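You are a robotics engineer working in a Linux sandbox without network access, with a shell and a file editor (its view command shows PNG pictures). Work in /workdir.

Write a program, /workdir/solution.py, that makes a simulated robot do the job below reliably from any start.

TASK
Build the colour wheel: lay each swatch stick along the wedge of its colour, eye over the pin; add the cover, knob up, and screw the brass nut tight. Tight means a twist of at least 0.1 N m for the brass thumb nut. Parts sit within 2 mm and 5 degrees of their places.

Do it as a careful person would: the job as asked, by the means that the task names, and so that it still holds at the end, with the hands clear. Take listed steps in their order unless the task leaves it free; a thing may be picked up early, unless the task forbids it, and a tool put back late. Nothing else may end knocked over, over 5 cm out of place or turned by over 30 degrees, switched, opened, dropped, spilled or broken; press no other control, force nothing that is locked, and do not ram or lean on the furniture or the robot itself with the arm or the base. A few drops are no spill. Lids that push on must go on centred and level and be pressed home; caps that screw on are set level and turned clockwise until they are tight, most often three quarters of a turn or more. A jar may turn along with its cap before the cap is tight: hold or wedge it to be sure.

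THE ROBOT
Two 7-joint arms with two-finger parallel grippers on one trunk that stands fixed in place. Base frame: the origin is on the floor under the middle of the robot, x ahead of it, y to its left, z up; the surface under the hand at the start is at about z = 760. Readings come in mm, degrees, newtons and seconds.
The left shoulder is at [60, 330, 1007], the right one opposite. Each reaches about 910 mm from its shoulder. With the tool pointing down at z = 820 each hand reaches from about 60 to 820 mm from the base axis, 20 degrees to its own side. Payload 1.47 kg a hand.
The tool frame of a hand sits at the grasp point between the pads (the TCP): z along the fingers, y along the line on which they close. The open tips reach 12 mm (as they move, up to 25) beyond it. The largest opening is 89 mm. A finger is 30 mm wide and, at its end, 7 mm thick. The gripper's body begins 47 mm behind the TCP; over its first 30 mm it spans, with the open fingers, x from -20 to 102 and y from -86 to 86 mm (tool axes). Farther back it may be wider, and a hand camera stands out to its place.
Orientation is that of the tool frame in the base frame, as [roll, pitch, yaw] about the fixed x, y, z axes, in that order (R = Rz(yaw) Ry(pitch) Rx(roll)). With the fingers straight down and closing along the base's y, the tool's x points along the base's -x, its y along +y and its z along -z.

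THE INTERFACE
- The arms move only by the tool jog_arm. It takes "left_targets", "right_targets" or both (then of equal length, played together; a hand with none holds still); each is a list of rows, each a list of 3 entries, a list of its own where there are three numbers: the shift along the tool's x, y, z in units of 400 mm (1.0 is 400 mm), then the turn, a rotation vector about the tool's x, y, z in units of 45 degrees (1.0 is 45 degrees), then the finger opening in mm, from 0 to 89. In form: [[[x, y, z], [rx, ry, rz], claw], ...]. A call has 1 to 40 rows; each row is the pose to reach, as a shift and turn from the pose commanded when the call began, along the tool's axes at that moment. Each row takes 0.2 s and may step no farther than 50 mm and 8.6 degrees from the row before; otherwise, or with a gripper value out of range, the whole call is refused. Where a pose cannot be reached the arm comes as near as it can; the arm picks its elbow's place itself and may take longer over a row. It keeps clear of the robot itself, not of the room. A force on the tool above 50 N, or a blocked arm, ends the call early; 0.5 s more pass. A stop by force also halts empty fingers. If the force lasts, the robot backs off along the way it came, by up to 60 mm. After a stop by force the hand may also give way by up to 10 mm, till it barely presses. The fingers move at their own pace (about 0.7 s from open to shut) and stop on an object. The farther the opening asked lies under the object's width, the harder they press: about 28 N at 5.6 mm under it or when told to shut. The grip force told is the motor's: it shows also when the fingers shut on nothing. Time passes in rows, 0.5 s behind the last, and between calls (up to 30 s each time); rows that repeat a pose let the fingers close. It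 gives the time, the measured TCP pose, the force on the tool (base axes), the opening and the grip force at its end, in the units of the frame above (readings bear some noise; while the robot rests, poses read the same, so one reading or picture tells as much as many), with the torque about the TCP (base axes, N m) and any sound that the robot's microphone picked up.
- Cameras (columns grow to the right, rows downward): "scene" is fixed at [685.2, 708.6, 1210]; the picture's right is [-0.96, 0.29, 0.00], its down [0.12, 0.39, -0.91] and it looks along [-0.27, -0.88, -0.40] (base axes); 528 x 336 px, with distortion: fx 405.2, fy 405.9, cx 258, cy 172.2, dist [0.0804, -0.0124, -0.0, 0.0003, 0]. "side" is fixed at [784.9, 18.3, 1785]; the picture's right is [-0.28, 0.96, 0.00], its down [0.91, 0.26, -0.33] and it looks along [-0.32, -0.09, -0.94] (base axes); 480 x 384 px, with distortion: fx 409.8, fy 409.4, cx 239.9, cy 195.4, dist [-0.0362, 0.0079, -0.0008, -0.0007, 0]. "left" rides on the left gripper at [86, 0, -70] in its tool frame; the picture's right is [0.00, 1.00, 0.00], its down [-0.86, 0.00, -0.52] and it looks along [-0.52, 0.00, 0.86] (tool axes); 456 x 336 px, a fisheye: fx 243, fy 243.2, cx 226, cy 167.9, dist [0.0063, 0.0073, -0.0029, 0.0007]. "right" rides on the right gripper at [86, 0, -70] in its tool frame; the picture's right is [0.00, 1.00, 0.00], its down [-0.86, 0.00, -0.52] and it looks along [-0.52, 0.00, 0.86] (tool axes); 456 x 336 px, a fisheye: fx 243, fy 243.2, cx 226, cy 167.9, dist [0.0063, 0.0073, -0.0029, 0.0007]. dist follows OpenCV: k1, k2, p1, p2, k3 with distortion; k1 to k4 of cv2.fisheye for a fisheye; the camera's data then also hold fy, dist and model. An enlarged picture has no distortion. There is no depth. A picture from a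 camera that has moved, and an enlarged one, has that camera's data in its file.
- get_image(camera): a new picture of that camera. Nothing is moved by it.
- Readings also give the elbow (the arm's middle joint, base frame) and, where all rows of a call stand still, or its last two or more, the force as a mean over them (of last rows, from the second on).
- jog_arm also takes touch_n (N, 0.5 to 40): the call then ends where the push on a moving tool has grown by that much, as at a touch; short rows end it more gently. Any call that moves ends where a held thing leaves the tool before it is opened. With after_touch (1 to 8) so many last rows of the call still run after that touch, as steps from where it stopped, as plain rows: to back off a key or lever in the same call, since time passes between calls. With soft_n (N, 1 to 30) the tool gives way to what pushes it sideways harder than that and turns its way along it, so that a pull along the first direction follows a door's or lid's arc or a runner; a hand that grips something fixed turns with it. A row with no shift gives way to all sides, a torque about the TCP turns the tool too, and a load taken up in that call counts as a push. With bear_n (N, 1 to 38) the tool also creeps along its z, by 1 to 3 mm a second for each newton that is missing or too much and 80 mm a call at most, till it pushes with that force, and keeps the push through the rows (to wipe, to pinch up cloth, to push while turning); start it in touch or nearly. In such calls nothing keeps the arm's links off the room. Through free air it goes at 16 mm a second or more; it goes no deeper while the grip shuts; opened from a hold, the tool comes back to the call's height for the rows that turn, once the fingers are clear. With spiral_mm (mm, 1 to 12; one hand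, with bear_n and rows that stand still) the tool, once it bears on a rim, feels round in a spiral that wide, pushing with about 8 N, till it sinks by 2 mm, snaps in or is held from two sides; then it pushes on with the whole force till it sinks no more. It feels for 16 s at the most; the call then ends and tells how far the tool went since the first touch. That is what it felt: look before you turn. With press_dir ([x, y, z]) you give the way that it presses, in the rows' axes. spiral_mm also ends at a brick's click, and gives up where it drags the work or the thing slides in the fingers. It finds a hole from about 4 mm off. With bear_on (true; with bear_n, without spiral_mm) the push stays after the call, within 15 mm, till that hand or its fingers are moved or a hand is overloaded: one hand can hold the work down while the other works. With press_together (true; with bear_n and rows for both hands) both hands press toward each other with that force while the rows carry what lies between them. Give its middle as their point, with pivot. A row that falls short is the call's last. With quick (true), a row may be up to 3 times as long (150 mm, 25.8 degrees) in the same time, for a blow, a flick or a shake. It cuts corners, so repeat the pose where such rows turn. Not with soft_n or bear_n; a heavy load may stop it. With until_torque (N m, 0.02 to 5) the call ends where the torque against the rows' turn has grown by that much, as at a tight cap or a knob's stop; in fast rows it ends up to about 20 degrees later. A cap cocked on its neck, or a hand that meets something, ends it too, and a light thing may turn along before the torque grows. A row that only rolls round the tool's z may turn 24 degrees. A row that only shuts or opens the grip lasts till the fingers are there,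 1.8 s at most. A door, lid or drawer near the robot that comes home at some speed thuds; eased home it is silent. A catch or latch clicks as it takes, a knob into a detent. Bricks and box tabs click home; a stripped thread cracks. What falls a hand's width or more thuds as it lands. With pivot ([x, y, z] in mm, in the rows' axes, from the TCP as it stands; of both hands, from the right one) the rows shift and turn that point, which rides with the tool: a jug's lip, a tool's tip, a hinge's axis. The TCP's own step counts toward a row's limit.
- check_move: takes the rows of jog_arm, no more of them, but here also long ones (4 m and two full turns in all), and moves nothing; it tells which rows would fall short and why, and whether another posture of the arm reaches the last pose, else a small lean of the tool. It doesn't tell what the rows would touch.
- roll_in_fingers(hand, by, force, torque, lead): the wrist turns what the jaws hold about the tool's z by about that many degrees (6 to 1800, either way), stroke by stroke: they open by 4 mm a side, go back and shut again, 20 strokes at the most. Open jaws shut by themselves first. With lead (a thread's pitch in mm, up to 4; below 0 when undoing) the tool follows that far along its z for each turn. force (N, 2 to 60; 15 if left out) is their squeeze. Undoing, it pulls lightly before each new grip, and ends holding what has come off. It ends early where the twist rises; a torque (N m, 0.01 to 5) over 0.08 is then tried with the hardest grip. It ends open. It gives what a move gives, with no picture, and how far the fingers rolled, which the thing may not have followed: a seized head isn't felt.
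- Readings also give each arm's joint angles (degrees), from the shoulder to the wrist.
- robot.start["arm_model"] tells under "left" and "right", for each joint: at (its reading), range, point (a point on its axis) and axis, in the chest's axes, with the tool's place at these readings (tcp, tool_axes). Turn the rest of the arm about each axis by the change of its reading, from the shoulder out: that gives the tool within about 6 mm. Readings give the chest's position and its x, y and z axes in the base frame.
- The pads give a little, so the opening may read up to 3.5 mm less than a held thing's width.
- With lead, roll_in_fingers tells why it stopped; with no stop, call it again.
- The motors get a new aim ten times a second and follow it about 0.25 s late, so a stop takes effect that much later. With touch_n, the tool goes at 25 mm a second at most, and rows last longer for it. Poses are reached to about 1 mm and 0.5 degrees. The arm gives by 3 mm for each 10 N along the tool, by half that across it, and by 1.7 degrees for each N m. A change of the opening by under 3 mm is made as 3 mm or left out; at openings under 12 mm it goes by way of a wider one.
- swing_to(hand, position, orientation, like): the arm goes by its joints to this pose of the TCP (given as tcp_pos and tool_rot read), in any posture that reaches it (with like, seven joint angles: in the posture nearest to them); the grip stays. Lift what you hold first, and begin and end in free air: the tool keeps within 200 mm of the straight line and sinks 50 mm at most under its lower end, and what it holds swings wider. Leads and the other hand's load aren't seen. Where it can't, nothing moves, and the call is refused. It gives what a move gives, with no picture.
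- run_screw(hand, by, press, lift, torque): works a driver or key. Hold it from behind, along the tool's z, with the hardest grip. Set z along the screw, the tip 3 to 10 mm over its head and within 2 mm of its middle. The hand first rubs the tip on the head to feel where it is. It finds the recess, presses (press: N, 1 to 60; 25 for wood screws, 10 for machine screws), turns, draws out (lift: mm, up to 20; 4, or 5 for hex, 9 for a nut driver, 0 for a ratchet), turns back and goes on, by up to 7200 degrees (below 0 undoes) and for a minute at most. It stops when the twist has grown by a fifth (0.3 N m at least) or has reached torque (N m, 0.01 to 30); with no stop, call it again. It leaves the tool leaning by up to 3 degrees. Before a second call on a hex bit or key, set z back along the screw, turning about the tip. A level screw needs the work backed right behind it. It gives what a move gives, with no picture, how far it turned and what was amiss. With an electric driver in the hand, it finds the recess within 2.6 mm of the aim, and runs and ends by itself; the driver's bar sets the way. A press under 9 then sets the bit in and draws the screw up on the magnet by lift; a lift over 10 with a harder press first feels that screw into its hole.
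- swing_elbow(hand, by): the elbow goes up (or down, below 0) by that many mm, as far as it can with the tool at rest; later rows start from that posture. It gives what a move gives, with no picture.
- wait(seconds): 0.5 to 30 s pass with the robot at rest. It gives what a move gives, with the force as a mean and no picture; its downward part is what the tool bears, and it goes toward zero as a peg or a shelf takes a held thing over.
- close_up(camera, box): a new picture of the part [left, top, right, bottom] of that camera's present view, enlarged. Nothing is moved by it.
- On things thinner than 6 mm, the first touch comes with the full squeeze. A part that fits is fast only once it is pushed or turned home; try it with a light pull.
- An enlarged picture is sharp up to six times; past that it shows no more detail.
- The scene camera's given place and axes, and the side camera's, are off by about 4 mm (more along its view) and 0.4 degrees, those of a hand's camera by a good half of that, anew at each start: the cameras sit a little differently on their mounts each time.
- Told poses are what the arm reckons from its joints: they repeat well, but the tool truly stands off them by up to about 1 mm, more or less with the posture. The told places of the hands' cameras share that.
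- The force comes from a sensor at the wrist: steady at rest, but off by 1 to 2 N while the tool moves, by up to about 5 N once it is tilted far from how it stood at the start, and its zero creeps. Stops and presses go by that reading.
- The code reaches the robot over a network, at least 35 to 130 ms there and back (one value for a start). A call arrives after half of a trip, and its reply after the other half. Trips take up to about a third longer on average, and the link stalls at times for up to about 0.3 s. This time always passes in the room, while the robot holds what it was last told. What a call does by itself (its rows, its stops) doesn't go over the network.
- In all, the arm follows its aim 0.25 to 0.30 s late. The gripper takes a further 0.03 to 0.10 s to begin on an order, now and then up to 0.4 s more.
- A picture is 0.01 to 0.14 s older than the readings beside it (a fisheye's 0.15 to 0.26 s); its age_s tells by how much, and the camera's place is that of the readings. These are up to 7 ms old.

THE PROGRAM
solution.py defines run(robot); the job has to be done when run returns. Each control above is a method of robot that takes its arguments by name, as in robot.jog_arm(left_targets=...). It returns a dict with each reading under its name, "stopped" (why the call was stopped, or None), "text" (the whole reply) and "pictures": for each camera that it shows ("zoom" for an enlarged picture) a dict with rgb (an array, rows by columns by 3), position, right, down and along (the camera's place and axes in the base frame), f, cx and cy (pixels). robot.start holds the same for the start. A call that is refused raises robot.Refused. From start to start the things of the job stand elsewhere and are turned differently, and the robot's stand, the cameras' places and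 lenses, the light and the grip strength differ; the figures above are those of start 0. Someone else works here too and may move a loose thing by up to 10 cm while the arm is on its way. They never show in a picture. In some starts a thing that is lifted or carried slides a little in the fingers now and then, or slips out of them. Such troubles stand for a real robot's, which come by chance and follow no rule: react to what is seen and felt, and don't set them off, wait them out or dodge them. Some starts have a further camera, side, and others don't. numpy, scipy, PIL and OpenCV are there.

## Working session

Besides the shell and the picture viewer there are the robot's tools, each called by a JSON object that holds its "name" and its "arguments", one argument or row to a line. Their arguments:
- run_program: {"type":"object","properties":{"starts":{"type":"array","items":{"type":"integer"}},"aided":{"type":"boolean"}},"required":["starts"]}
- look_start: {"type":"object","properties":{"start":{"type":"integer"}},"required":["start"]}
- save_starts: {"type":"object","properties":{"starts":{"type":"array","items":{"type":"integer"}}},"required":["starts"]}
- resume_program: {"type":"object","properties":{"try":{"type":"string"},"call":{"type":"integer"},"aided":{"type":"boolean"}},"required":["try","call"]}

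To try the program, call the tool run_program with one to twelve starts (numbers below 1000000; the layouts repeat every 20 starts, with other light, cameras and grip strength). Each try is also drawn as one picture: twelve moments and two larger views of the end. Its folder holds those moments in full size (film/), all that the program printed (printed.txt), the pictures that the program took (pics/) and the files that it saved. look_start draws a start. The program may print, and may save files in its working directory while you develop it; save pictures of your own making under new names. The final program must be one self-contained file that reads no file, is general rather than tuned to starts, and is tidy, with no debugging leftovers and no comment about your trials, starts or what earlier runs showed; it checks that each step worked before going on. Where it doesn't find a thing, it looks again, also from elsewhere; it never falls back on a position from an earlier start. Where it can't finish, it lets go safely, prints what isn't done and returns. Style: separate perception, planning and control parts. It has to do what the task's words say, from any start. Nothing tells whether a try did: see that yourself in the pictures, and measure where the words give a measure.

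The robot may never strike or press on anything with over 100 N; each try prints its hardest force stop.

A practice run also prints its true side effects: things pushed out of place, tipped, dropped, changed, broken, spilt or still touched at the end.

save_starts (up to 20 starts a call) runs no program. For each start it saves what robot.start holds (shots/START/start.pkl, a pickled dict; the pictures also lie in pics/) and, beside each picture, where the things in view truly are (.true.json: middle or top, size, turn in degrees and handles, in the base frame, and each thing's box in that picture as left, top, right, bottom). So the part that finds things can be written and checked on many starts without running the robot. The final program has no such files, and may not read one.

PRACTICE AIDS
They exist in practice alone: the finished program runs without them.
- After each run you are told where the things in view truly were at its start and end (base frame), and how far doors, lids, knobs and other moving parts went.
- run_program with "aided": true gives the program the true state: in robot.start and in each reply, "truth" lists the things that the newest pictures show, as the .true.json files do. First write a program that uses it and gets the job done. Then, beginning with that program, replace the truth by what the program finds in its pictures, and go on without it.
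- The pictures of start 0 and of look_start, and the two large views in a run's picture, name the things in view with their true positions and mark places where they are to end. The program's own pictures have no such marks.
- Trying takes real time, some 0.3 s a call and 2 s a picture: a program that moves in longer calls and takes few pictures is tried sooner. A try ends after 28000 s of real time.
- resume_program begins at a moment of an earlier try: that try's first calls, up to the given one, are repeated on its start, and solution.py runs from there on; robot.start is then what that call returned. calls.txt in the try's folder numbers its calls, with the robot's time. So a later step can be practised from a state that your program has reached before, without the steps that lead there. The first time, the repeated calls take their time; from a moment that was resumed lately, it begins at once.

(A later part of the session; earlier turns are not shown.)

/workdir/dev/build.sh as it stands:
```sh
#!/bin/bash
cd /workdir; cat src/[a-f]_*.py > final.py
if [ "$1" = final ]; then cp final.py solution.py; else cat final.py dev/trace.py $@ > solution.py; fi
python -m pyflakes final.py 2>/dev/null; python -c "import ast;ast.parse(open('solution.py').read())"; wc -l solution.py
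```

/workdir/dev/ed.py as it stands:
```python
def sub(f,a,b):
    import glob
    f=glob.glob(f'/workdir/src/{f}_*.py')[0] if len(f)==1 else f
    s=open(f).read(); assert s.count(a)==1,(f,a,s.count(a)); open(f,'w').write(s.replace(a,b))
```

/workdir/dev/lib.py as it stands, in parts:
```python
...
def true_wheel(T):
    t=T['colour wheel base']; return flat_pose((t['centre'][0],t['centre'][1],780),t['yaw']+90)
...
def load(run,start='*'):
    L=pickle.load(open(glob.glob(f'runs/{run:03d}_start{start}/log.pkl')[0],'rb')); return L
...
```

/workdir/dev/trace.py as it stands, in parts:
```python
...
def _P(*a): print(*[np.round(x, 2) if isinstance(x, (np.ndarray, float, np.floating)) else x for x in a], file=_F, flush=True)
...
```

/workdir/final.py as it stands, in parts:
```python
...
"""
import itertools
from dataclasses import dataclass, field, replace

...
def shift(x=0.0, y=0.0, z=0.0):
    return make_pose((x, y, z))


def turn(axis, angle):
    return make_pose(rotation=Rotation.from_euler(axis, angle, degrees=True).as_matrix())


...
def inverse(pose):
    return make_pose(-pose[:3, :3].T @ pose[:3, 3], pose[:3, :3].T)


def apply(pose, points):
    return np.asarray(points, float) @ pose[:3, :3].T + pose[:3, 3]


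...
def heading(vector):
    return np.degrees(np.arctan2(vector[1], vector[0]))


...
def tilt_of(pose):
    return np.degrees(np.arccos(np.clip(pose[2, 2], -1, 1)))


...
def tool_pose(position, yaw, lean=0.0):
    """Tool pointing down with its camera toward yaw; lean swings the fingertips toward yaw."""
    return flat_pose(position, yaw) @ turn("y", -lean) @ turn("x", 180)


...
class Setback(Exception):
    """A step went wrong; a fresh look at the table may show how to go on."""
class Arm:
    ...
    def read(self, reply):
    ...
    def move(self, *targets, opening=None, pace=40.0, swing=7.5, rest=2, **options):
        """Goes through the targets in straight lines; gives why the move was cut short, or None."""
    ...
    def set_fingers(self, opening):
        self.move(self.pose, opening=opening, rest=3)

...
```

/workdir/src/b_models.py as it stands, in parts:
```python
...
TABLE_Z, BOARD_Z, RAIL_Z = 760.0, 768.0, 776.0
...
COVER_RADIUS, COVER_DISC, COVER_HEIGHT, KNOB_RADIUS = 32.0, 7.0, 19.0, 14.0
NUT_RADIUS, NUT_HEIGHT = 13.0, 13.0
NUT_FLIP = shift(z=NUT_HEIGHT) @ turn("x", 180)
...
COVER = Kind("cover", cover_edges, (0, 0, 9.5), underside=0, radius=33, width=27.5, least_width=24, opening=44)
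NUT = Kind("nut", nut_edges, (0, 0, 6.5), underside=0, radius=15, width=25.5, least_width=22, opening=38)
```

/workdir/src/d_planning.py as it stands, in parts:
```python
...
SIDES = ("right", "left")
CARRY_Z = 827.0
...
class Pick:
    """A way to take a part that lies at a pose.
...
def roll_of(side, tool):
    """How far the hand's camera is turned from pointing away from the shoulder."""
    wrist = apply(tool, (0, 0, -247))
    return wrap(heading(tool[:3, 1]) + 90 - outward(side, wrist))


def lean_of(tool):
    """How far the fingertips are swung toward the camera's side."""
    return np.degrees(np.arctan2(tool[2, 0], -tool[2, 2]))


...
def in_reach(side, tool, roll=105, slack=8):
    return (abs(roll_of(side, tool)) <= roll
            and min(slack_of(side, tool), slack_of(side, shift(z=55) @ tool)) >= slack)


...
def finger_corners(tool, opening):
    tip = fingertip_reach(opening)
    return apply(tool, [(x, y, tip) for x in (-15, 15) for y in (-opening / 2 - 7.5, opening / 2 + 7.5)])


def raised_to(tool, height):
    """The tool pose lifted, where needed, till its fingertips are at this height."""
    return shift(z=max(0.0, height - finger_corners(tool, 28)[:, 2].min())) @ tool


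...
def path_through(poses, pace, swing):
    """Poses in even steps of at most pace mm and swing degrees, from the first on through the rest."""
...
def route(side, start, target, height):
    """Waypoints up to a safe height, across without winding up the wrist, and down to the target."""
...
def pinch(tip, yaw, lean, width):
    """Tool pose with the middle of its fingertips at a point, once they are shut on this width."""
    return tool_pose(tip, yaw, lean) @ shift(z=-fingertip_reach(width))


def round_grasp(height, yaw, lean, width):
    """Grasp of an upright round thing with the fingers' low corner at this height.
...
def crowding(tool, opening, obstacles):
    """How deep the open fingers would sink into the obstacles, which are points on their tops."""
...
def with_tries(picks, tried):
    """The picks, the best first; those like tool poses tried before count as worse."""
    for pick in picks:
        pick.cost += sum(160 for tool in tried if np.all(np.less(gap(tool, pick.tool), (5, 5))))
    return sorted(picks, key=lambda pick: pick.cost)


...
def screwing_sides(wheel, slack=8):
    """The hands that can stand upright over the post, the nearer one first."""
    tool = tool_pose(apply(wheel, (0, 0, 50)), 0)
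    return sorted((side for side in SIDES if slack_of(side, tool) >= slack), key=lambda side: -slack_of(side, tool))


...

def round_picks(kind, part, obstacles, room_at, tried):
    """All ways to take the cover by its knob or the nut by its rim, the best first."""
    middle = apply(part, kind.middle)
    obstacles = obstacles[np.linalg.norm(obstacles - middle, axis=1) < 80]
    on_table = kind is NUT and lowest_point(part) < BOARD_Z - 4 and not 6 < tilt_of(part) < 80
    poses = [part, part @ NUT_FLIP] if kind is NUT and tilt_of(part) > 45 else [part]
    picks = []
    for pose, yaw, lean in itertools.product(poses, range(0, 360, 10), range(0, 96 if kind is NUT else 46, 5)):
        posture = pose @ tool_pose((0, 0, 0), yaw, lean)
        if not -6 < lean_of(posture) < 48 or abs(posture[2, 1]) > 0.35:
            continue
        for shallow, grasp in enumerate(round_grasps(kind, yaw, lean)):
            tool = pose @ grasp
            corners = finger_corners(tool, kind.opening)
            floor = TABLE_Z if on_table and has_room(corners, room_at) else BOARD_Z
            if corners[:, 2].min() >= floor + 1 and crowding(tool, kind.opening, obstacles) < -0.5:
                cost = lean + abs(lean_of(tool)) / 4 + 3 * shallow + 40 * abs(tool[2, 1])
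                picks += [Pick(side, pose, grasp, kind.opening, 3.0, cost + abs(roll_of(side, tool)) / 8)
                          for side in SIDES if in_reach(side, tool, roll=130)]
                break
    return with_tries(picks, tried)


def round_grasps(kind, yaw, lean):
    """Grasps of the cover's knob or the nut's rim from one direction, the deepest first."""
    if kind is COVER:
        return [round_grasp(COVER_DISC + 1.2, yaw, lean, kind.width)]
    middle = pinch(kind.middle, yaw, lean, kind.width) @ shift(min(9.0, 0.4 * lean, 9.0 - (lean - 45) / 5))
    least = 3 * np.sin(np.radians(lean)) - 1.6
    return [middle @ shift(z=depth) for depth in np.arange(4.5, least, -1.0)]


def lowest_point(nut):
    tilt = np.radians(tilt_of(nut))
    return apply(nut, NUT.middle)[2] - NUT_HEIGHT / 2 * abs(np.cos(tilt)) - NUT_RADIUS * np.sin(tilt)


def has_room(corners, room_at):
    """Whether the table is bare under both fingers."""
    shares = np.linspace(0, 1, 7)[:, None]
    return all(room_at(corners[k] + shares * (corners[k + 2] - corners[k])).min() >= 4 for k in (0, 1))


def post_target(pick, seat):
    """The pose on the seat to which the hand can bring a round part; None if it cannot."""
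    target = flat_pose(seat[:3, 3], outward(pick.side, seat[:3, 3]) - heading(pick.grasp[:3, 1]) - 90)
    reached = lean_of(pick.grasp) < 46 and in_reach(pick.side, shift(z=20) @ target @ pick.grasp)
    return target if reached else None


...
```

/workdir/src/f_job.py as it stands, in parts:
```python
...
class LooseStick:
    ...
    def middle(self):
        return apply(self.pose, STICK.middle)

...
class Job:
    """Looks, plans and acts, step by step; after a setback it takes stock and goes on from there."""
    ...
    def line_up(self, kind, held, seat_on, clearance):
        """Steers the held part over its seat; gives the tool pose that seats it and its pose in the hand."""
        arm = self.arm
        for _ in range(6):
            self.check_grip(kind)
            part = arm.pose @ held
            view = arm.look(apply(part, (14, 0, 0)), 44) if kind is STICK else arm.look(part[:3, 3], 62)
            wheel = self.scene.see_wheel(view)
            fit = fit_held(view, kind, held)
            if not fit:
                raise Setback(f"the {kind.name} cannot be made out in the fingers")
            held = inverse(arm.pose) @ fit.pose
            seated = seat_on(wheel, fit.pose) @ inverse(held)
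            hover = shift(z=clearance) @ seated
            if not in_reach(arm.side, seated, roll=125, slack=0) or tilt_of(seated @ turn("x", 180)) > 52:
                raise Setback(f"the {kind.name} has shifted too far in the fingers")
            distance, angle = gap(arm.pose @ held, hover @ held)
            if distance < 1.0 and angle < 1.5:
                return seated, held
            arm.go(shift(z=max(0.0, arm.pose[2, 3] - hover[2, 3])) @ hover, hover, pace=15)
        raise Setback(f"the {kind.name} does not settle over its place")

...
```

View /workdir/tmp/a.png

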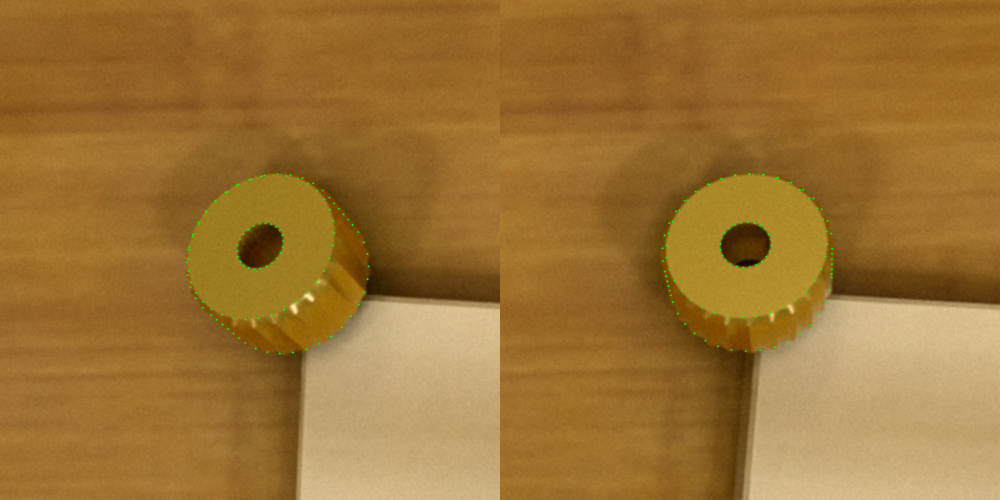

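```bash
cd /workdir; python - <<'E'
exec(open('dev/ed.py').read())
s=open('src/d_planning.py').read()
a=s.index('def round_picks('); b=s.index('def lowest_point(')
s=s[:a]+'''def round_picks(kind, part, obstacles, room_at, tried):
    """All ways to take the cover by its knob or the nut by its rim, the best first.

    Below the level of the boards, the fingers may meet one, unless the table is seen to be bare there.
    """
    obstacles = obstacles[np.linalg.norm(obstacles - apply(part, kind.middle), axis=1) < 80]
    on_table = lowest_point(kind, part) < BOARD_Z - 4 and not 6 < tilt_of(part) < 80
    part = part @ turn("z", heading(part[2, :2]))
    poses = [part, part @ NUT_FLIP] if kind is NUT and tilt_of(part) > 45 else [part]
    picks = []
    for pose, yaw, lean in itertools.product(poses, range(0, 360, 10), range(0, 96 if kind is NUT else 56, 5)):
        posture = pose @ tool_pose((0, 0, 0), yaw, lean)
        if not -6 < lean_of(posture) < 48 or abs(posture[2, 1]) > 0.35:
            continue
        options = []
        for cost, grip in round_grips(kind, lean):
            tool = pose @ turn("z", yaw) @ grip
            corners = finger_corners(tool, kind.opening)
            if corners[:, 2].min() > TABLE_Z + 1 and crowding(tool, kind.opening, obstacles) < -0.5:
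                clear = corners[:, 2].min() > BOARD_Z + 0.5 or (on_table and has_room(corners, room_at))
                options.append((cost + (0 if clear else 100), tool))
                if clear:
                    break
        if options:
            cost, tool = min(options, key=lambda option: option[0])
            cost += lean + abs(lean_of(tool)) / 4 + 40 * abs(tool[2, 1])
            picks += [Pick(side, pose, inverse(pose) @ tool, kind.opening, 2.5, cost + abs(roll_of(side, tool)) / 8)
                      for side in SIDES if in_reach(side, tool, roll=130)]
    return with_tries(picks, tried)


@functools.lru_cache(maxsize=None)
def round_grips(kind, lean):
    """Grasps of the cover's knob or the nut's rim by a leaning hand, each with its cost, the best first.

    The pads touch the nut along two lines beside its axis; the more they miss of these, the worse.
    """
    if kind is COVER:
        return [(0.0, round_grasp(COVER_DISC + 1.2, 0, lean, kind.width))]
    sine, cosine = np.sin(np.radians(lean)), np.cos(np.radians(lean))
    line, grips = np.arange(-6.0, 6.5), []
    for across, depth in itertools.product((0, 4, 8, 11), np.arange(4.5, -4.0, -1.0)):
        missed = np.sum((np.abs(line * sine - across) > 13.5) | (depth + line * cosine < 0.5 + 0.5 * sine))
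        if missed <= 8:
            grip = pinch(kind.middle, 0, lean, kind.width) @ shift(across, 0, depth)
            grips.append((2 * missed + abs(across - 0.2 * min(lean, 90 - lean)) / 2 + 4.5 - depth, grip))
    return sorted(grips, key=lambda grip: grip[0])


'''+s[b:]
open('src/d_planning.py','w').write(s)
sub('d','''def lowest_point(nut):
    tilt = np.radians(tilt_of(nut))
    return apply(nut, NUT.middle)[2] - NUT_HEIGHT / 2 * abs(np.cos(tilt)) - NUT_RADIUS * np.sin(tilt)
''','''def lowest_point(kind, part):
    tilt = np.radians(tilt_of(part))
    return apply(part, kind.middle)[2] - kind.middle[2] * abs(np.cos(tilt)) - kind.radius * np.sin(tilt)
''')
sub('d','lean_of(pick.grasp) < 46','lean_of(pick.grasp) < 56')
sub('f','turn("x", 180)) > 52','turn("x", 180)) > 63')
sub('a','import itertools\n','import functools\nimport itertools\n')
E
cat > dev/t19.py <<'E'
exec(open('dev/lib.py').read())
import time
LAY=pickle.load(open('tmp/lay.pkl','rb')); rng=np.random.default_rng(0)
room=lambda p: np.full(np.shape(p)[:-1],0.0)
L=load(18,4); part=L[101]['fits'][-1][1]; w=true_wheel(LAY[4])
ps=round_picks(NUT,part,np.zeros((1,3)),room,[])
for p in ps[:6]: print(p.side,round(p.cost),round(lean_of(p.grasp)),round(lean_of(p.tool)),apply(inverse(p.grasp),NUT.middle)-[0,0,25.3],finger_corners(p.tool,38)[:,2].min().round(1),post_target(p,w@shift(z=28)) is not None)
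for s,T in LAY.items():
    w=true_wheel(T)
    if not screwing_sides(w,4): w=shift(-28,-15)@w
    out=[]; t0=time.time()
    for kind,n,h in ((COVER,'round hub cover',4),(NUT,'brass thumb nut',28)):
        t=T[n]; r=''
        for way in (range(0,360,45) if t['tilt']>3 else [0]):
            part=shift(*t['centre'])@turn('z',way)@turn('y',t['tilt'])@shift(*-np.array(kind.middle))
            ps=round_picks(kind,part,np.zeros((1,3)),room,[])
            p=next((p for p in ps if post_target(p,w@shift(z=h)) is not None),None)
            r+=' %s%d/%d'%(p.side[0],p.cost,round(lean_of(p.grasp))) if p else ' aside' if ps else ' NONE'
        out.append(r)
    print(s,*out,sep=' |')
E
python dev/t19.py
```

```text
right 76 50 21 [-11.   -0.   -1.5] 769.3 True
right 77 45 16 [-11.   -0.    0.5] 769.2 True
right 81 55 26 [-11.   -0.   -1.5] 769.0 True
right 88 60 31 [-11.   -0.   -1.5] 768.7 False
right 102 65 36 [-11.   -0.   -0.5] 769.2 False
right 109 70 41 [-11.   -0.   -0.5] 768.9 False
0 | r19/15 r18/15 l14/5 l4/0 r6/0 r5/0 r8/0 r18/10 | r22/0
1 | r0/0 | r36/20 r41/20 r35/0 r29/0 r25/0 r32/0 r37/0 r38/20
2 | l23/20 l29/20 l35/20 r28/15 r15/5 r4/0 r16/5 l25/20 | r4/0
3 | l25/20 | r13/5
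4 | r31/25 | r60/45 r76/45 r152/25 r28/0 r23/0 r29/0 r152/25 r72/50
5 | l12/10 l17/10 l21/10 l19/10 l17/10 l21/10 l19/10 l14/10 | r22/0
6 | r24/20 r25/20 r18/10 r8/0 r5/0 r6/0 r9/0 r18/10 | r4/0
7 | l0/0 | r4/0
8 | l30/25 l36/25 l39/25 l38/25 l35/25 l39/25 l38/25 l32/25 | r38/25 r43/25 r45/20 r31/0 r24/0 r30/0 r36/0 r40/20
9 | l37/30 l36/25 l39/25 l37/25 r31/20 r30/20 l37/25 l37/30 | r39/25 r44/25 r35/0 r29/0 r24/0 r31/0 r42/20 r43/25
10 | l36/30 l36/25 l34/20 l31/20 l30/20 l34/20 l31/20 l38/30 | r119/10
11 | l0/0 | r22/0
12 | l25/20 l23/15 l19/10 l17/10 l16/10 l19/10 l24/15 l25/20 | r4/0
13 | l12/5 l10/0 l8/0 l6/0 l5/0 l9/0 l8/0 l10/5 | r4/0
14 | r18/15 l13/5 l10/0 l5/0 r6/0 r5/0 r9/0 r13/5 | r22/0
15 | l0/0 | r38/30 r43/30 r39/0 r33/0 r26/0 r33/0 r39/0 r44/30
16 | r18/15 | r22/0
17 | l0/0 | r4/0
18 | l31/25 | r51/40 r57/40 r67/35 r40/5 r34/5 r40/5 r66/35 r56/40
19 | l22/20 l23/15 l20/10 l20/10 l15/10 l20/10 l20/10 l27/20 | r13/5
```

```bash
cd /workdir; cat > dev/inj.py <<'E'

# ---- development only: drop things on purpose to practise the recovery ----
_take0, _carry0 = Job.take, Job.carry
_DROPS = dict(stick=[0.4, 5], cover=[1.0, 1], nut=[1.0, 1])
def _take(self, kind, pick):
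    self._kind = kind.name; return _take0(self, kind, pick)
def _carry(self, tool):
    if not hasattr(self, '_rng'): self._rng = np.random.default_rng(int(self.robot.start['pictures']['left']['rgb'].sum()) + 1)
    rng, d = self._rng, _DROPS[self._kind]
    if d[1] > 0 and rng.random() < d[0]:
        d[1] -= 1; arm = self.arm
        path = path_through([arm.pose, *route(arm.side, arm.pose, raised_to(tool, CARRY_Z), CARRY_Z)], 30, 7.5)
        n = min(len(path), max(1, int(round(len(path) * rng.uniform(0.05, 1.15)))))
        arm.move(*path[:n], pace=31, swing=7.6, rest=0)
        arm.move(shift(z=6) @ arm.pose @ turn('y', -rng.uniform(0, 14)) @ turn('x', rng.uniform(-8, 8)), rest=0)
        ahead = shift(*(path[min(n + 1, len(path) - 1)][:3, 3] - path[n - 1][:3, 3])) @ arm.pose
        arm.move(ahead, opening=45, pace=25); arm.set_fingers(0)
        _P('   INJECT drop', self._kind, n, len(path), arm.fingertips)
        raise Setback('dropped for practice')
    _carry0(self, tool)
Job.take, Job.carry = _take, _carry
Job.PATIENCE = 5
E
dev/build.sh dev/inj.py
```

```text
2012 solution.py
```

{"name": "run_program", "arguments": {
  "starts": [0,4,7,8,10,12,13,15],
  "aided": true
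}}

```text
start 0: the program ran to its end; ended at 1340 s after 507 calls; force stops 0; side effects: none; picture: runs/019_start0/film.png
truly, at the start (base frame, mm): colour wheel base middle [538.0, -111.0, 787.0], turned 164.0 degrees; red swatch stick middle [544.0, -444.0, 778.0], turned 172.0 degrees; orange swatch stick middle [600.0, 147.0, 778.0], turned 174.0 degrees; yellow swatch stick middle [560.0, -325.0, 778.0], turned 172.0 degrees; green swatch stick middle [593.0, 67.0, 778.0], turned 174.0 degrees; teal swatch stick middle [533.0, -523.0, 778.0], turned 172.0 degrees; blue swatch stick middle [608.0, 226.0, 778.0], turned 174.0 degrees; purple swatch stick middle [549.0, -404.0, 778.0], turned 172.0 degrees; pink swatch stick middle [589.0, 27.0, 778.0], turned 174.0 degrees; white swatch stick middle [604.0, 186.0, 778.0], turned 174.0 degrees; grey swatch stick middle [538.0, -483.0, 778.0], turned 172.0 degrees; black swatch stick middle [596.0, 107.0, 778.0], turned 174.0 degrees; brown swatch stick middle [555.0, -365.0, 778.0], turned 172.0 degrees; round hub cover middle [703.0, -22.0, 775.0], turned -38.0 degrees; brass thumb nut middle [632.0, -272.0, 767.0], turned 170.0 degrees; right colour wheel parts board middle [575.0, -428.0, 768.0], turned -98.0 degrees
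truly, at the end (base frame, mm): colour wheel base middle [538.0, -111.0, 787.0], turned 164.0 degrees; red swatch stick middle [522.0, -166.0, 782.0], turned -106.0 degrees; orange swatch stick middle [496.0, -151.0, 782.0], turned -137.0 degrees; yellow swatch stick middle [531.0, -198.0, 762.0], turned 174.0 degrees; green swatch stick middle [576.0, 81.0, 778.0], turned 137.0 degrees; teal swatch stick middle [498.0, -70.0, 782.0], turned 134.0 degrees; blue swatch stick middle [523.0, -56.0, 782.0], turned 105.0 degrees; purple swatch stick middle [549.0, -404.0, 778.0], turned 172.0 degrees; pink swatch stick middle [589.0, 27.0, 778.0], turned 174.0 degrees; white swatch stick middle [604.0, 186.0, 778.0], turned 174.0 degrees; grey swatch stick middle [538.0, -483.0, 778.0], turned 172.0 degrees; black swatch stick middle [597.0, 107.0, 778.0], turned 170.0 degrees; brown swatch stick middle [549.0, -221.0, 762.0], turned 172.0 degrees; round hub cover middle [703.0, -22.0, 775.0], turned -38.0 degrees; brass thumb nut middle [632.0, -272.0, 767.0], turned 170.0 degrees; right colour wheel parts board middle [575.0, -428.0, 768.0], turned -98.0 degrees
truly, parts that move: sanding bit turns from 0 (shut) to 360 (open) degrees: -0 at the start, -0 to -0 on the way, -0 at the end; electric nail file switch turns from -12 (shut) to 12 (open) degrees: -12 at the start, -12 to -12 on the way, -12 at the end
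Setback: dropped for practice.
Setback: dropped for practice.
Setback: the stick is not in the fingers.
Setback: dropped for practice.
Setback: dropped for practice.
Setback: the stick is not in the fingers.
Setback: no hand can take the stick from where it lies.
Setback: no hand can take the stick from where it lies.
Setback: no hand can take the stick from where it lies.
Setback: no hand can take the stick from where it lies.
Not done: the yellow stick is not laid.
Not done: the green stick is not laid.
Not done: the purple stick is not laid.
Not done: the pink stick is not laid.
Not done: the white stick is not laid.
Not done: the grey stick is not laid.
Not done: the black stick is not laid.
Not done: the brown stick is not laid.
Not done: the cover is not on.
Not done: the nut is not tight.

start 4: the program ran to its end; ended at 791 s after 322 calls; force stops 0; side effects: swatch brown on the floor; picture: runs/019_start4/film.png
truly, at the start (base frame, mm): colour wheel base middle [694.0, -220.0, 787.0], turned 54.0 degrees; red swatch stick middle [696.0, -493.0, 778.0], turned 175.0 degrees; orange swatch stick middle [733.0, 113.0, 778.0], turned 171.0 degrees; yellow swatch stick middle [707.0, -373.0, 778.0], turned 175.0 degrees; green swatch stick middle [721.0, 34.0, 778.0], turned 171.0 degrees; teal swatch stick middle [689.0, -573.0, 778.0], turned 175.0 degrees; blue swatch stick middle [745.0, 192.0, 778.0], turned 171.0 degrees; purple swatch stick middle [700.0, -453.0, 778.0], turned 175.0 degrees; pink swatch stick middle [715.0, -6.0, 778.0], turned 171.0 degrees; white swatch stick middle [739.0, 152.0, 778.0], turned 171.0 degrees; grey swatch stick middle [693.0, -533.0, 778.0], turned 175.0 degrees; black swatch stick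 middle [727.0, 73.0, 778.0], turned 171.0 degrees; brown swatch stick middle [704.0, -413.0, 778.0], turned 175.0 degrees; round hub cover middle [807.0, -40.0, 777.0], turned -107.0 degrees; brass thumb nut middle [828.0, -356.0, 772.0], turned -176.0 degrees
truly, at the end (base frame, mm): colour wheel base middle [694.0, -220.0, 787.0], turned 54.0 degrees; red swatch stick middle [699.0, -492.0, 778.0], turned 161.0 degrees; orange swatch stick middle [733.0, 113.0, 778.0], turned 171.0 degrees; yellow swatch stick middle [707.0, -373.0, 778.0], turned 175.0 degrees; green swatch stick middle [721.0, 34.0, 778.0], turned 171.0 degrees; teal swatch stick middle [689.0, -573.0, 778.0], turned 175.0 degrees; blue swatch stick middle [745.0, 192.0, 778.0], turned 171.0 degrees; purple swatch stick middle [700.0, -453.0, 778.0], turned 175.0 degrees; pink swatch stick middle [715.0, -6.0, 778.0], turned 171.0 degrees; white swatch stick middle [739.0, 152.0, 778.0], turned 171.0 degrees; grey swatch stick middle [658.0, -507.0, 770.0], turned 102.0 degrees; black swatch stick middle [689.0, -140.0, 762.0], turned -164.0 degrees; brown swatch stick middle [685.0, -291.0, 7.0], turned 167.0 degrees; round hub cover middle [807.0, -40.0, 777.0], turned -107.0 degrees; brass thumb nut middle [828.0, -356.0, 772.0], turned -176.0 degrees; right colour wheel parts board middle [727.0, -476.0, 768.0], turned -95.0 degrees
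truly, parts that move: electric nail file switch turns from -12 (shut) to 12 (open) degrees: -12 at the start, -12 to -12 on the way, -12 at the end
Setback: dropped for practice.
Setback: dropped for practice.
Setback: dropped for practice.
Setback: no hand can take the stick from where it lies.
Setback: no hand can take the stick from where it lies.
Not done: the red stick is not laid.
Not done: the orange stick is not laid.
Not done: the yellow stick is not laid.
Not done: the green stick is not laid.
Not done: the teal stick is not laid.
Not done: the blue stick is not laid.
Not done: the purple stick is not laid.
Not done: the pink stick is not laid.
Not done: the white stick is not laid.
Not done: the grey stick is not laid.
Not done: the black stick is not laid.
Not done: the brown stick is not laid.
Not done: the cover is not on.
Not done: the nut is not tight.

start 7: the program ran to its end; ended at 2468 s after 962 calls; force stops 0; side effects: none; picture: runs/019_start7/film.png
truly, at the start (base frame, mm): colour wheel base middle [580.0, -66.0, 787.0], turned -69.0 degrees; red swatch stick middle [572.0, -347.0, 778.0], turned -174.0 degrees; orange swatch stick middle [571.0, 229.0, 778.0], turned -172.0 degrees; yellow swatch stick middle [559.0, -228.0, 778.0], turned -174.0 degrees; green swatch stick middle [582.0, 150.0, 778.0], turned -172.0 degrees; teal swatch stick middle [581.0, -427.0, 778.0], turned -174.0 degrees; blue swatch stick middle [560.0, 308.0, 778.0], turned -172.0 degrees; purple swatch stick middle [568.0, -307.0, 778.0], turned -174.0 degrees; pink swatch stick middle [587.0, 110.0, 778.0], turned -172.0 degrees; white swatch stick middle [565.0, 268.0, 778.0], turned -172.0 degrees; grey swatch stick middle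 [576.0, -387.0, 778.0], turned -174.0 degrees; black swatch stick middle [576.0, 189.0, 778.0], turned -172.0 degrees; brown swatch stick middle [563.0, -268.0, 778.0], turned -174.0 degrees; round hub cover middle [688.0, 129.0, 777.0], turned 146.0 degrees; brass thumb nut middle [664.0, -211.0, 774.0], turned -133.0 degrees; left colour wheel parts board middle [603.0, 213.0, 768.0], turned -82.0 degrees
truly, at the end (base frame, mm): colour wheel base middle [602.0, -77.0, 787.0], turned -63.0 degrees; red swatch stick middle [572.0, -347.0, 778.0], turned -174.0 degrees; orange swatch stick middle [571.0, 220.0, 778.0], turned -139.0 degrees; yellow swatch stick middle [559.0, -228.0, 778.0], turned -174.0 degrees; green swatch stick middle [743.0, -221.0, 762.0], turned -93.0 degrees; teal swatch stick middle [529.0, -155.0, 762.0], turned -26.0 degrees; blue swatch stick middle [536.0, -173.0, 766.0], turned -129.0 degrees; purple swatch stick middle [653.0, -515.0, 762.0], turned 172.0 degrees; pink swatch stick middle [529.0, -129.0, 767.0], turned -43.0 degrees; white swatch stick middle [571.0, 206.0, 782.0], turned -10.0 degrees; grey swatch stick middle [576.0, -387.0, 778.0], turned -174.0 degrees; black swatch stick middle [577.0, 189.0, 778.0], turned -171.0 degrees; brown swatch stick middle [563.0, -268.0, 778.0], turned -174.0 degrees; round hub cover middle [688.0, 129.0, 777.0], turned 146.0 degrees; brass thumb nut middle [664.0, -211.0, 774.0], turned -134.0 degrees; right colour wheel parts board middle [599.0, -324.0, 768.0], turned -84.0 degrees
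truly, parts that move: sanding bit turns from 0 (shut) to 360 (open) degrees: -0 at the start, -0 to -0 on the way, -0 at the end
Setback: dropped for practice.
Setback: dropped for practice.
Setback: dropped for practice.
Setback: the right arm was stopped: stopped in row 9 (right hand): the held thing left the tool; the commanded pose is now the measured one.
Setback: dropped for practice.
Setback: dropped for practice.
Setback: the stick is not in the fingers.
Setback: the stick is not in the fingers.
Setback: the fingers met something beside the stick.
Not done: the red stick is not laid.
Not done: the orange stick is not laid.
Not done: the yellow stick is not laid.
Not done: the green stick is not laid.
Not done: the teal stick is not laid.
Not done: the blue stick is not laid.
Not done: the purple stick is not laid.
Not done: the pink stick is not laid.
Not done: the white stick is not laid.
Not done: the grey stick is not laid.
Not done: the black stick is not laid.
Not done: the brown stick is not laid.
Not done: the cover is not on.
Not done: the nut is not tight.

start 8: the program ran to its end; ended at 1004 s after 375 calls; force stops 0; side effects: none; picture: runs/019_start8/film.png
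truly, at the start (base frame, mm): colour wheel base middle [701.0, -132.0, 787.0], turned 143.0 degrees; red swatch stick middle [645.0, -442.0, 778.0], turned -178.0 degrees; orange swatch stick middle [664.0, 143.0, 778.0], turned -179.0 degrees; yellow swatch stick middle [640.0, -322.0, 778.0], turned -178.0 degrees; green swatch stick middle [665.0, 63.0, 778.0], turned -179.0 degrees; teal swatch stick middle [649.0, -522.0, 778.0], turned -178.0 degrees; blue swatch stick middle [663.0, 223.0, 778.0], turned -179.0 degrees; purple swatch stick middle [644.0, -402.0, 778.0], turned -178.0 degrees; pink swatch stick middle [665.0, 23.0, 778.0], turned -179.0 degrees; white swatch stick middle [663.0, 183.0, 778.0], turned -179.0 degrees; grey swatch stick middle [647.0, -482.0, 778.0], turned -178.0 degrees; black swatch stick middle [664.0, 103.0, 778.0], turned -179.0 degrees; brown swatch stick middle [642.0, -362.0, 778.0], turned -178.0 degrees; round hub cover middle [789.0, 169.0, 775.0], turned 19.0 degrees; brass thumb nut middle [755.0, -283.0, 771.0], turned -141.0 degrees; left colour wheel parts board middle [693.0, 123.0, 768.0], turned -89.0 degrees
truly, at the end (base frame, mm): colour wheel base middle [702.0, -133.0, 787.0], turned -50.0 degrees; red swatch stick middle [746.0, -96.0, 782.0], turned 40.0 degrees; orange swatch stick middle [758.0, -123.0, 782.0], turned 10.0 degrees; yellow swatch stick middle [756.0, -153.0, 782.0], turned -19.0 degrees; green swatch stick middle [739.0, -177.0, 782.0], turned -50.0 degrees; teal swatch stick middle [712.0, -190.0, 782.0], turned -80.0 degrees; blue swatch stick middle [663.0, 223.0, 778.0], turned -179.0 degrees; purple swatch stick middle [644.0, -402.0, 778.0], turned -178.0 degrees; pink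 swatch stick middle [712.0, -28.0, 762.0], turned -153.0 degrees; white swatch stick middle [664.0, 183.0, 778.0], turned -179.0 degrees; grey swatch stick middle [647.0, -482.0, 778.0], turned -178.0 degrees; black swatch stick middle [665.0, 103.0, 778.0], turned -179.0 degrees; brown swatch stick middle [721.0, -79.0, 782.0], turned 71.0 degrees; round hub cover middle [790.0, 170.0, 775.0], turned 18.0 degrees; brass thumb nut middle [755.0, -283.0, 771.0], turned -141.0 degrees; right colour wheel parts board middle [674.0, -421.0, 768.0], turned -88.0 degrees
truly, parts that move: electric nail file switch turns from -12 (shut) to 12 (open) degrees: -12 at the start, -12 to -12 on the way, -12 at the end; sanding bit turns from 0 (shut) to 360 (open) degrees: -0 at the start, -0 to -0 on the way, -0 at the end
Setback: the right arm was stopped: stopped in row 4 (right hand): the held thing left the tool; the commanded pose is now the measured one.
Setback: dropped for practice.
Setback: the stick is not in the fingers.
Setback: dropped for practice.
Setback: dropped for practice.
Setback: the fingers met something beside the stick.
Setback: the fingers met something beside the stick.
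Setback: the fingers met something beside the stick.
Setback: the fingers met something beside the stick.
Setback: the fingers met something beside the stick.
Not done: the blue stick is not laid.
Not done: the purple stick is not laid.
Not done: the pink stick is not laid.
Not done: the white stick is not laid.
Not done: the grey stick is not laid.
Not done: the black stick is not laid.
Not done: the cover is not on.
Not done: the nut is not tight.

start 10: the program ran to its end; ended at 1014 s after 380 calls; force stops 0; side effects: none; picture: runs/019_start10/film.png
truly, at the start (base frame, mm): colour wheel base middle [713.0, -103.0, 787.0], turned -47.0 degrees; red swatch stick middle [642.0, -403.0, 778.0], turned 173.0 degrees; orange swatch stick middle [692.0, 206.0, 778.0], turned 165.0 degrees; yellow swatch stick middle [657.0, -284.0, 778.0], turned 173.0 degrees; green swatch stick middle [671.0, 128.0, 778.0], turned 165.0 degrees; teal swatch stick middle [632.0, -483.0, 778.0], turned 173.0 degrees; blue swatch stick middle [714.0, 283.0, 778.0], turned 165.0 degrees; purple swatch stick middle [647.0, -364.0, 778.0], turned 173.0 degrees; pink swatch stick middle [661.0, 90.0, 778.0], turned 165.0 degrees; white swatch stick middle [703.0, 244.0, 778.0], turned 165.0 degrees; grey swatch stick middle [637.0, -443.0, 778.0], turned 173.0 degrees; black swatch stick middle [682.0, 167.0, 778.0], turned 165.0 degrees; brown swatch stick middle [652.0, -324.0, 778.0], turned 173.0 degrees; round hub cover middle [792.0, 104.0, 776.0], turned -106.0 degrees; brass thumb nut middle [799.0, -348.0, 767.0], turned -58.0 degrees; left colour wheel parts board middle [715.0, 178.0, 768.0], turned -105.0 degrees
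truly, at the end (base frame, mm): colour wheel base middle [713.0, -104.0, 787.0], turned 95.0 degrees; red swatch stick middle [656.0, -109.0, 782.0], turned -175.0 degrees; orange swatch stick middle [692.0, 206.0, 778.0], turned 165.0 degrees; yellow swatch stick middle [599.0, 13.0, 762.0], turned 128.0 degrees; green swatch stick middle [671.0, 128.0, 778.0], turned 165.0 degrees; teal swatch stick middle [737.0, -52.0, 782.0], turned 65.0 degrees; blue swatch stick middle [714.0, 283.0, 778.0], turned 165.0 degrees; purple swatch stick middle [770.0, -99.0, 782.0], turned 5.0 degrees; pink swatch stick middle [765.0, -128.0, 782.0], turned -25.0 degrees; white swatch stick middle [746.0, -151.0, 782.0], turned -55.0 degrees; grey swatch stick middle [718.0, -161.0, 782.0], turned -85.0 degrees; black swatch stick middle [689.0, -155.0, 782.0], turned -115.0 degrees; brown swatch stick middle [670.0, -579.0, 762.0], turned 158.0 degrees; round hub cover middle [792.0, 104.0, 776.0], turned -106.0 degrees; brass thumb nut middle [799.0, -348.0, 767.0], turned -58.0 degrees; right colour wheel parts board middle [674.0, -387.0, 768.0], turned -97.0 degrees
truly, parts that move: sanding bit turns from 0 (shut) to 360 (open) degrees: -0 at the start, -0 to -0 on the way, -0 at the end; right table drawer slides from 0 (shut) to 300 (open) mm: 0 at the start, 0 to 0 on the way, 0 at the end
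Setback: dropped for practice.
Setback: no hand can take the stick from where it lies.
Setback: dropped for practice.
Setback: the stick is not in the fingers.
Setback: dropped for practice.
Setback: the stick is not in the fingers.
Setback: the stick is not in the fingers.
Setback: the stick is not in the fingers.
Not done: the orange stick is not laid.
Not done: the yellow stick is not laid.
Not done: the green stick is not laid.
Not done: the blue stick is not laid.
Not done: the brown stick is not laid.
Not done: the cover is not on.
Not done: the nut is not tight.

start 12: the program ran to its end; ended at 1018 s after 382 calls; force stops 0; side effects: none; picture: runs/019_start12/film.png
truly, at the start (base frame, mm): colour wheel base middle [623.0, -147.0, 787.0], turned 102.0 degrees; red swatch stick middle [625.0, -471.0, 778.0], turned -173.0 degrees; orange swatch stick middle [626.0, 136.0, 778.0], turned 172.0 degrees; yellow swatch stick middle [611.0, -352.0, 778.0], turned -173.0 degrees; green swatch stick middle [614.0, 57.0, 778.0], turned 172.0 degrees; teal swatch stick middle [635.0, -551.0, 778.0], turned -173.0 degrees; blue swatch stick middle [637.0, 215.0, 778.0], turned 172.0 degrees; purple swatch stick middle [620.0, -431.0, 778.0], turned -173.0 degrees; pink swatch stick middle [608.0, 17.0, 778.0], turned 172.0 degrees; white swatch stick middle [632.0, 175.0, 778.0], turned 172.0 degrees; grey swatch stick middle [630.0, -511.0, 778.0], turned -173.0 degrees; black swatch stick middle [620.0, 96.0, 778.0], turned 172.0 degrees; brown swatch stick middle [616.0, -392.0, 778.0], turned -173.0 degrees; round hub cover middle [755.0, 88.0, 774.0], turned 4.0 degrees; brass thumb nut middle [703.0, -488.0, 774.0], turned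 73.0 degrees; left colour wheel parts board middle [652.0, 112.0, 768.0], turned -98.0 degrees
truly, at the end (base frame, mm): colour wheel base middle [623.0, -147.0, 787.0], turned 102.0 degrees; red swatch stick middle [553.0, -435.0, 766.0], turned -96.0 degrees; orange swatch stick middle [569.0, -129.0, 782.0], turned 162.0 degrees; yellow swatch stick middle [611.0, -352.0, 778.0], turned -173.0 degrees; green swatch stick middle [614.0, 57.0, 778.0], turned 172.0 degrees; teal swatch stick middle [635.0, -551.0, 778.0], turned -173.0 degrees; blue swatch stick middle [637.0, 215.0, 778.0], turned 172.0 degrees; purple swatch stick middle [613.0, -433.0, 778.0], turned -177.0 degrees; pink swatch stick middle [608.0, 17.0, 778.0], turned 172.0 degrees; white swatch stick middle [632.0, 175.0, 778.0], turned 172.0 degrees; grey swatch stick middle [630.0, -511.0, 778.0], turned -173.0 degrees; black swatch stick middle [613.0, -185.0, 785.0], turned -157.0 degrees; brown swatch stick middle [744.0, -251.0, 762.0], turned -94.0 degrees; round hub cover middle [755.0, 88.0, 774.0], turned 4.0 degrees; brass thumb nut middle [703.0, -488.0, 774.0], turned 73.0 degrees; right colour wheel parts board middle [652.0, -448.0, 768.0], turned -83.0 degrees
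truly, parts that move: electric nail file switch turns from -12 (shut) to 12 (open) degrees: -12 at the start, -12 to -12 on the way, -12 at the end; sanding bit turns from 0 (shut) to 360 (open) degrees: -0 at the start, -0 to -0 on the way, -0 at the end
Setback: dropped for practice.
Setback: dropped for practice.
Setback: dropped for practice.
Setback: dropped for practice.
Setback: no hand can take the stick from where it lies.
Setback: no hand can take the stick from where it lies.
Setback: no hand can take the stick from where it lies.
Setback: no hand can take the stick from where it lies.
Setback: no hand can take the stick from where it lies.
Not done: the red stick is not laid.
Not done: the yellow stick is not laid.
Not done: the green stick is not laid.
Not done: the teal stick is not laid.
Not done: the blue stick is not laid.
Not done: the purple stick is not laid.
Not done: the pink stick is not laid.
Not done: the white stick is not laid.
Not done: the grey stick is not laid.
Not done: the black stick is not laid.
Not done: the brown stick is not laid.
Not done: the cover is not on.
Not done: the nut is not tight.

start 13: the program ran to its end; ended at 650 s after 220 calls; force stops 0; side effects: none; picture: runs/019_start13/film.png
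truly, at the start (base frame, mm): colour wheel base middle [582.0, -13.0, 787.0], turned -67.0 degrees; red swatch stick middle [565.0, -311.0, 778.0], turned 177.0 degrees; orange swatch stick middle [568.0, 314.0, 778.0], turned 167.0 degrees; yellow swatch stick middle [572.0, -191.0, 778.0], turned 177.0 degrees; green swatch stick middle [550.0, 236.0, 778.0], turned 167.0 degrees; teal swatch stick middle [560.0, -391.0, 778.0], turned 177.0 degrees; blue swatch stick middle [586.0, 392.0, 778.0], turned 167.0 degrees; purple swatch stick middle [567.0, -271.0, 778.0], turned 177.0 degrees; pink swatch stick middle [541.0, 197.0, 778.0], turned 167.0 degrees; white swatch stick middle [577.0, 353.0, 778.0], turned 167.0 degrees; grey swatch stick middle [563.0, -351.0, 778.0], turned 177.0 degrees; black swatch stick middle [559.0, 275.0, 778.0], turned 167.0 degrees; brown swatch stick middle [570.0, -231.0, 778.0], turned 177.0 degrees; round hub cover middle [658.0, 152.0, 776.0], turned 163.0 degrees; brass thumb nut middle [681.0, -267.0, 774.0], turned -90.0 degrees; left colour wheel parts board middle [592.0, 288.0, 768.0], turned -103.0 degrees
truly, at the end (base frame, mm): colour wheel base middle [582.0, -13.0, 787.0], turned -67.0 degrees; red swatch stick middle [565.0, -311.0, 778.0], turned 177.0 degrees; orange swatch stick middle [568.0, 314.0, 778.0], turned 167.0 degrees; yellow swatch stick middle [572.0, -191.0, 778.0], turned 177.0 degrees; green swatch stick middle [550.0, 236.0, 778.0], turned 167.0 degrees; teal swatch stick middle [560.0, -391.0, 778.0], turned 177.0 degrees; blue swatch stick middle [586.0, 392.0, 778.0], turned 167.0 degrees; purple swatch stick middle [535.0, -475.0, 762.0], turned -118.0 degrees; pink swatch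 stick middle [502.0, -53.0, 767.0], turned 109.0 degrees; white swatch stick middle [577.0, 353.0, 778.0], turned 167.0 degrees; grey swatch stick middle [563.0, -351.0, 778.0], turned 177.0 degrees; black swatch stick middle [559.0, 275.0, 778.0], turned 167.0 degrees; brown swatch stick middle [570.0, -231.0, 778.0], turned 177.0 degrees; round hub cover middle [658.0, 152.0, 776.0], turned 163.0 degrees; brass thumb nut middle [681.0, -267.0, 774.0], turned -90.0 degrees; left colour wheel parts board middle [592.0, 288.0, 768.0], turned -103.0 degrees
truly, parts that move: right table drawer slides from 0 (shut) to 300 (open) mm: 0 at the start, 0 to 0 on the way, 0 at the end
Setback: dropped for practice.
Setback: dropped for practice.
Setback: dropped for practice.
Setback: dropped for practice.
Setback: dropped for practice.
Not done: the red stick is not laid.
Not done: the orange stick is not laid.
Not done: the yellow stick is not laid.
Not done: the green stick is not laid.
Not done: the teal stick is not laid.
Not done: the blue stick is not laid.
Not done: the purple stick is not laid.
Not done: the pink stick is not laid.
Not done: the white stick is not laid.
Not done: the grey stick is not laid.
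Not done: the black stick is not laid.
Not done: the brown stick is not laid.
Not done: the cover is not on.
Not done: the nut is not tight.

start 15: the program ran to its end; ended at 3978 s after 1877 calls; force stops 0; side effects: none; picture: runs/019_start15/film.png
truly, at the start (base frame, mm): colour wheel base middle [532.0, -89.0, 787.0], turned -99.0 degrees; red swatch stick middle [486.0, -393.0, 778.0], turned 176.0 degrees; orange swatch stick middle [482.0, 200.0, 778.0], turned -179.0 degrees; yellow swatch stick middle [494.0, -273.0, 778.0], turned 176.0 degrees; green swatch stick middle [483.0, 120.0, 778.0], turned -179.0 degrees; teal swatch stick middle [481.0, -473.0, 778.0], turned 176.0 degrees; blue swatch stick middle [481.0, 280.0, 778.0], turned -179.0 degrees; purple swatch stick middle [489.0, -353.0, 778.0], turned 176.0 degrees; pink swatch stick middle [484.0, 80.0, 778.0], turned -179.0 degrees; white swatch stick middle [482.0, 240.0, 778.0], turned -179.0 degrees; grey swatch stick middle [484.0, -433.0, 778.0], turned 176.0 degrees; black swatch stick middle [483.0, 160.0, 778.0], turned -179.0 degrees; brown swatch stick middle [491.0, -313.0, 778.0], turned 176.0 degrees; round hub cover middle [590.0, 64.0, 777.0], turned -83.0 degrees; brass thumb nut middle [612.0, -304.0, 772.0], turned -24.0 degrees; right colour wheel parts board middle [517.0, -375.0, 768.0], turned -94.0 degrees
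truly, at the end (base frame, mm): colour wheel base middle [534.0, -88.0, 787.0], turned -89.0 degrees; red swatch stick middle [591.0, -88.0, 782.0], turned 1.0 degrees; orange swatch stick middle [584.0, -116.0, 782.0], turned -29.0 degrees; yellow swatch stick middle [563.0, -137.0, 782.0], turned -59.0 degrees; green swatch stick middle [535.0, -145.0, 782.0], turned -89.0 degrees; teal swatch stick middle [506.0, -138.0, 782.0], turned -119.0 degrees; blue swatch stick middle [485.0, -117.0, 782.0], turned -149.0 degrees; purple swatch stick middle [477.0, -89.0, 782.0], turned -179.0 degrees; pink swatch stick middle [484.0, -61.0, 782.0], turned 151.0 degrees; white swatch stick middle [505.0, -39.0, 782.0], turned 121.0 degrees; grey swatch stick middle [533.0, -31.0, 782.0], turned 91.0 degrees; black swatch stick middle [562.0, -39.0, 782.0], turned 60.0 degrees; brown swatch stick middle [583.0, -59.0, 782.0], turned 31.0 degrees; round hub cover middle [534.0, -88.0, 793.0], turned -133.0 degrees; brass thumb nut middle [534.0, -88.0, 809.0], turned -49.0 degrees; right colour wheel parts board middle [517.0, -375.0, 768.0], turned -94.0 degrees
truly, parts that move: electric nail file switch turns from -12 (shut) to 12 (open) degrees: -12 at the start, -12 to -12 on the way, -12 at the end
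Setback: dropped for practice.
Setback: the stick is not in the fingers.
Setback: dropped for practice.
Setback: dropped for practice.
Setback: dropped for practice.
Setback: dropped for practice.
Setback: dropped for practice.
Setback: dropped for practice.
Setback: the nut does not come tight.
Setback: the nut does not come tight.
Setback: the nut does not come tight.
Setback: the nut does not come tight.
Setback: the nut does not come tight.
Not done: the nut is not tight.
```

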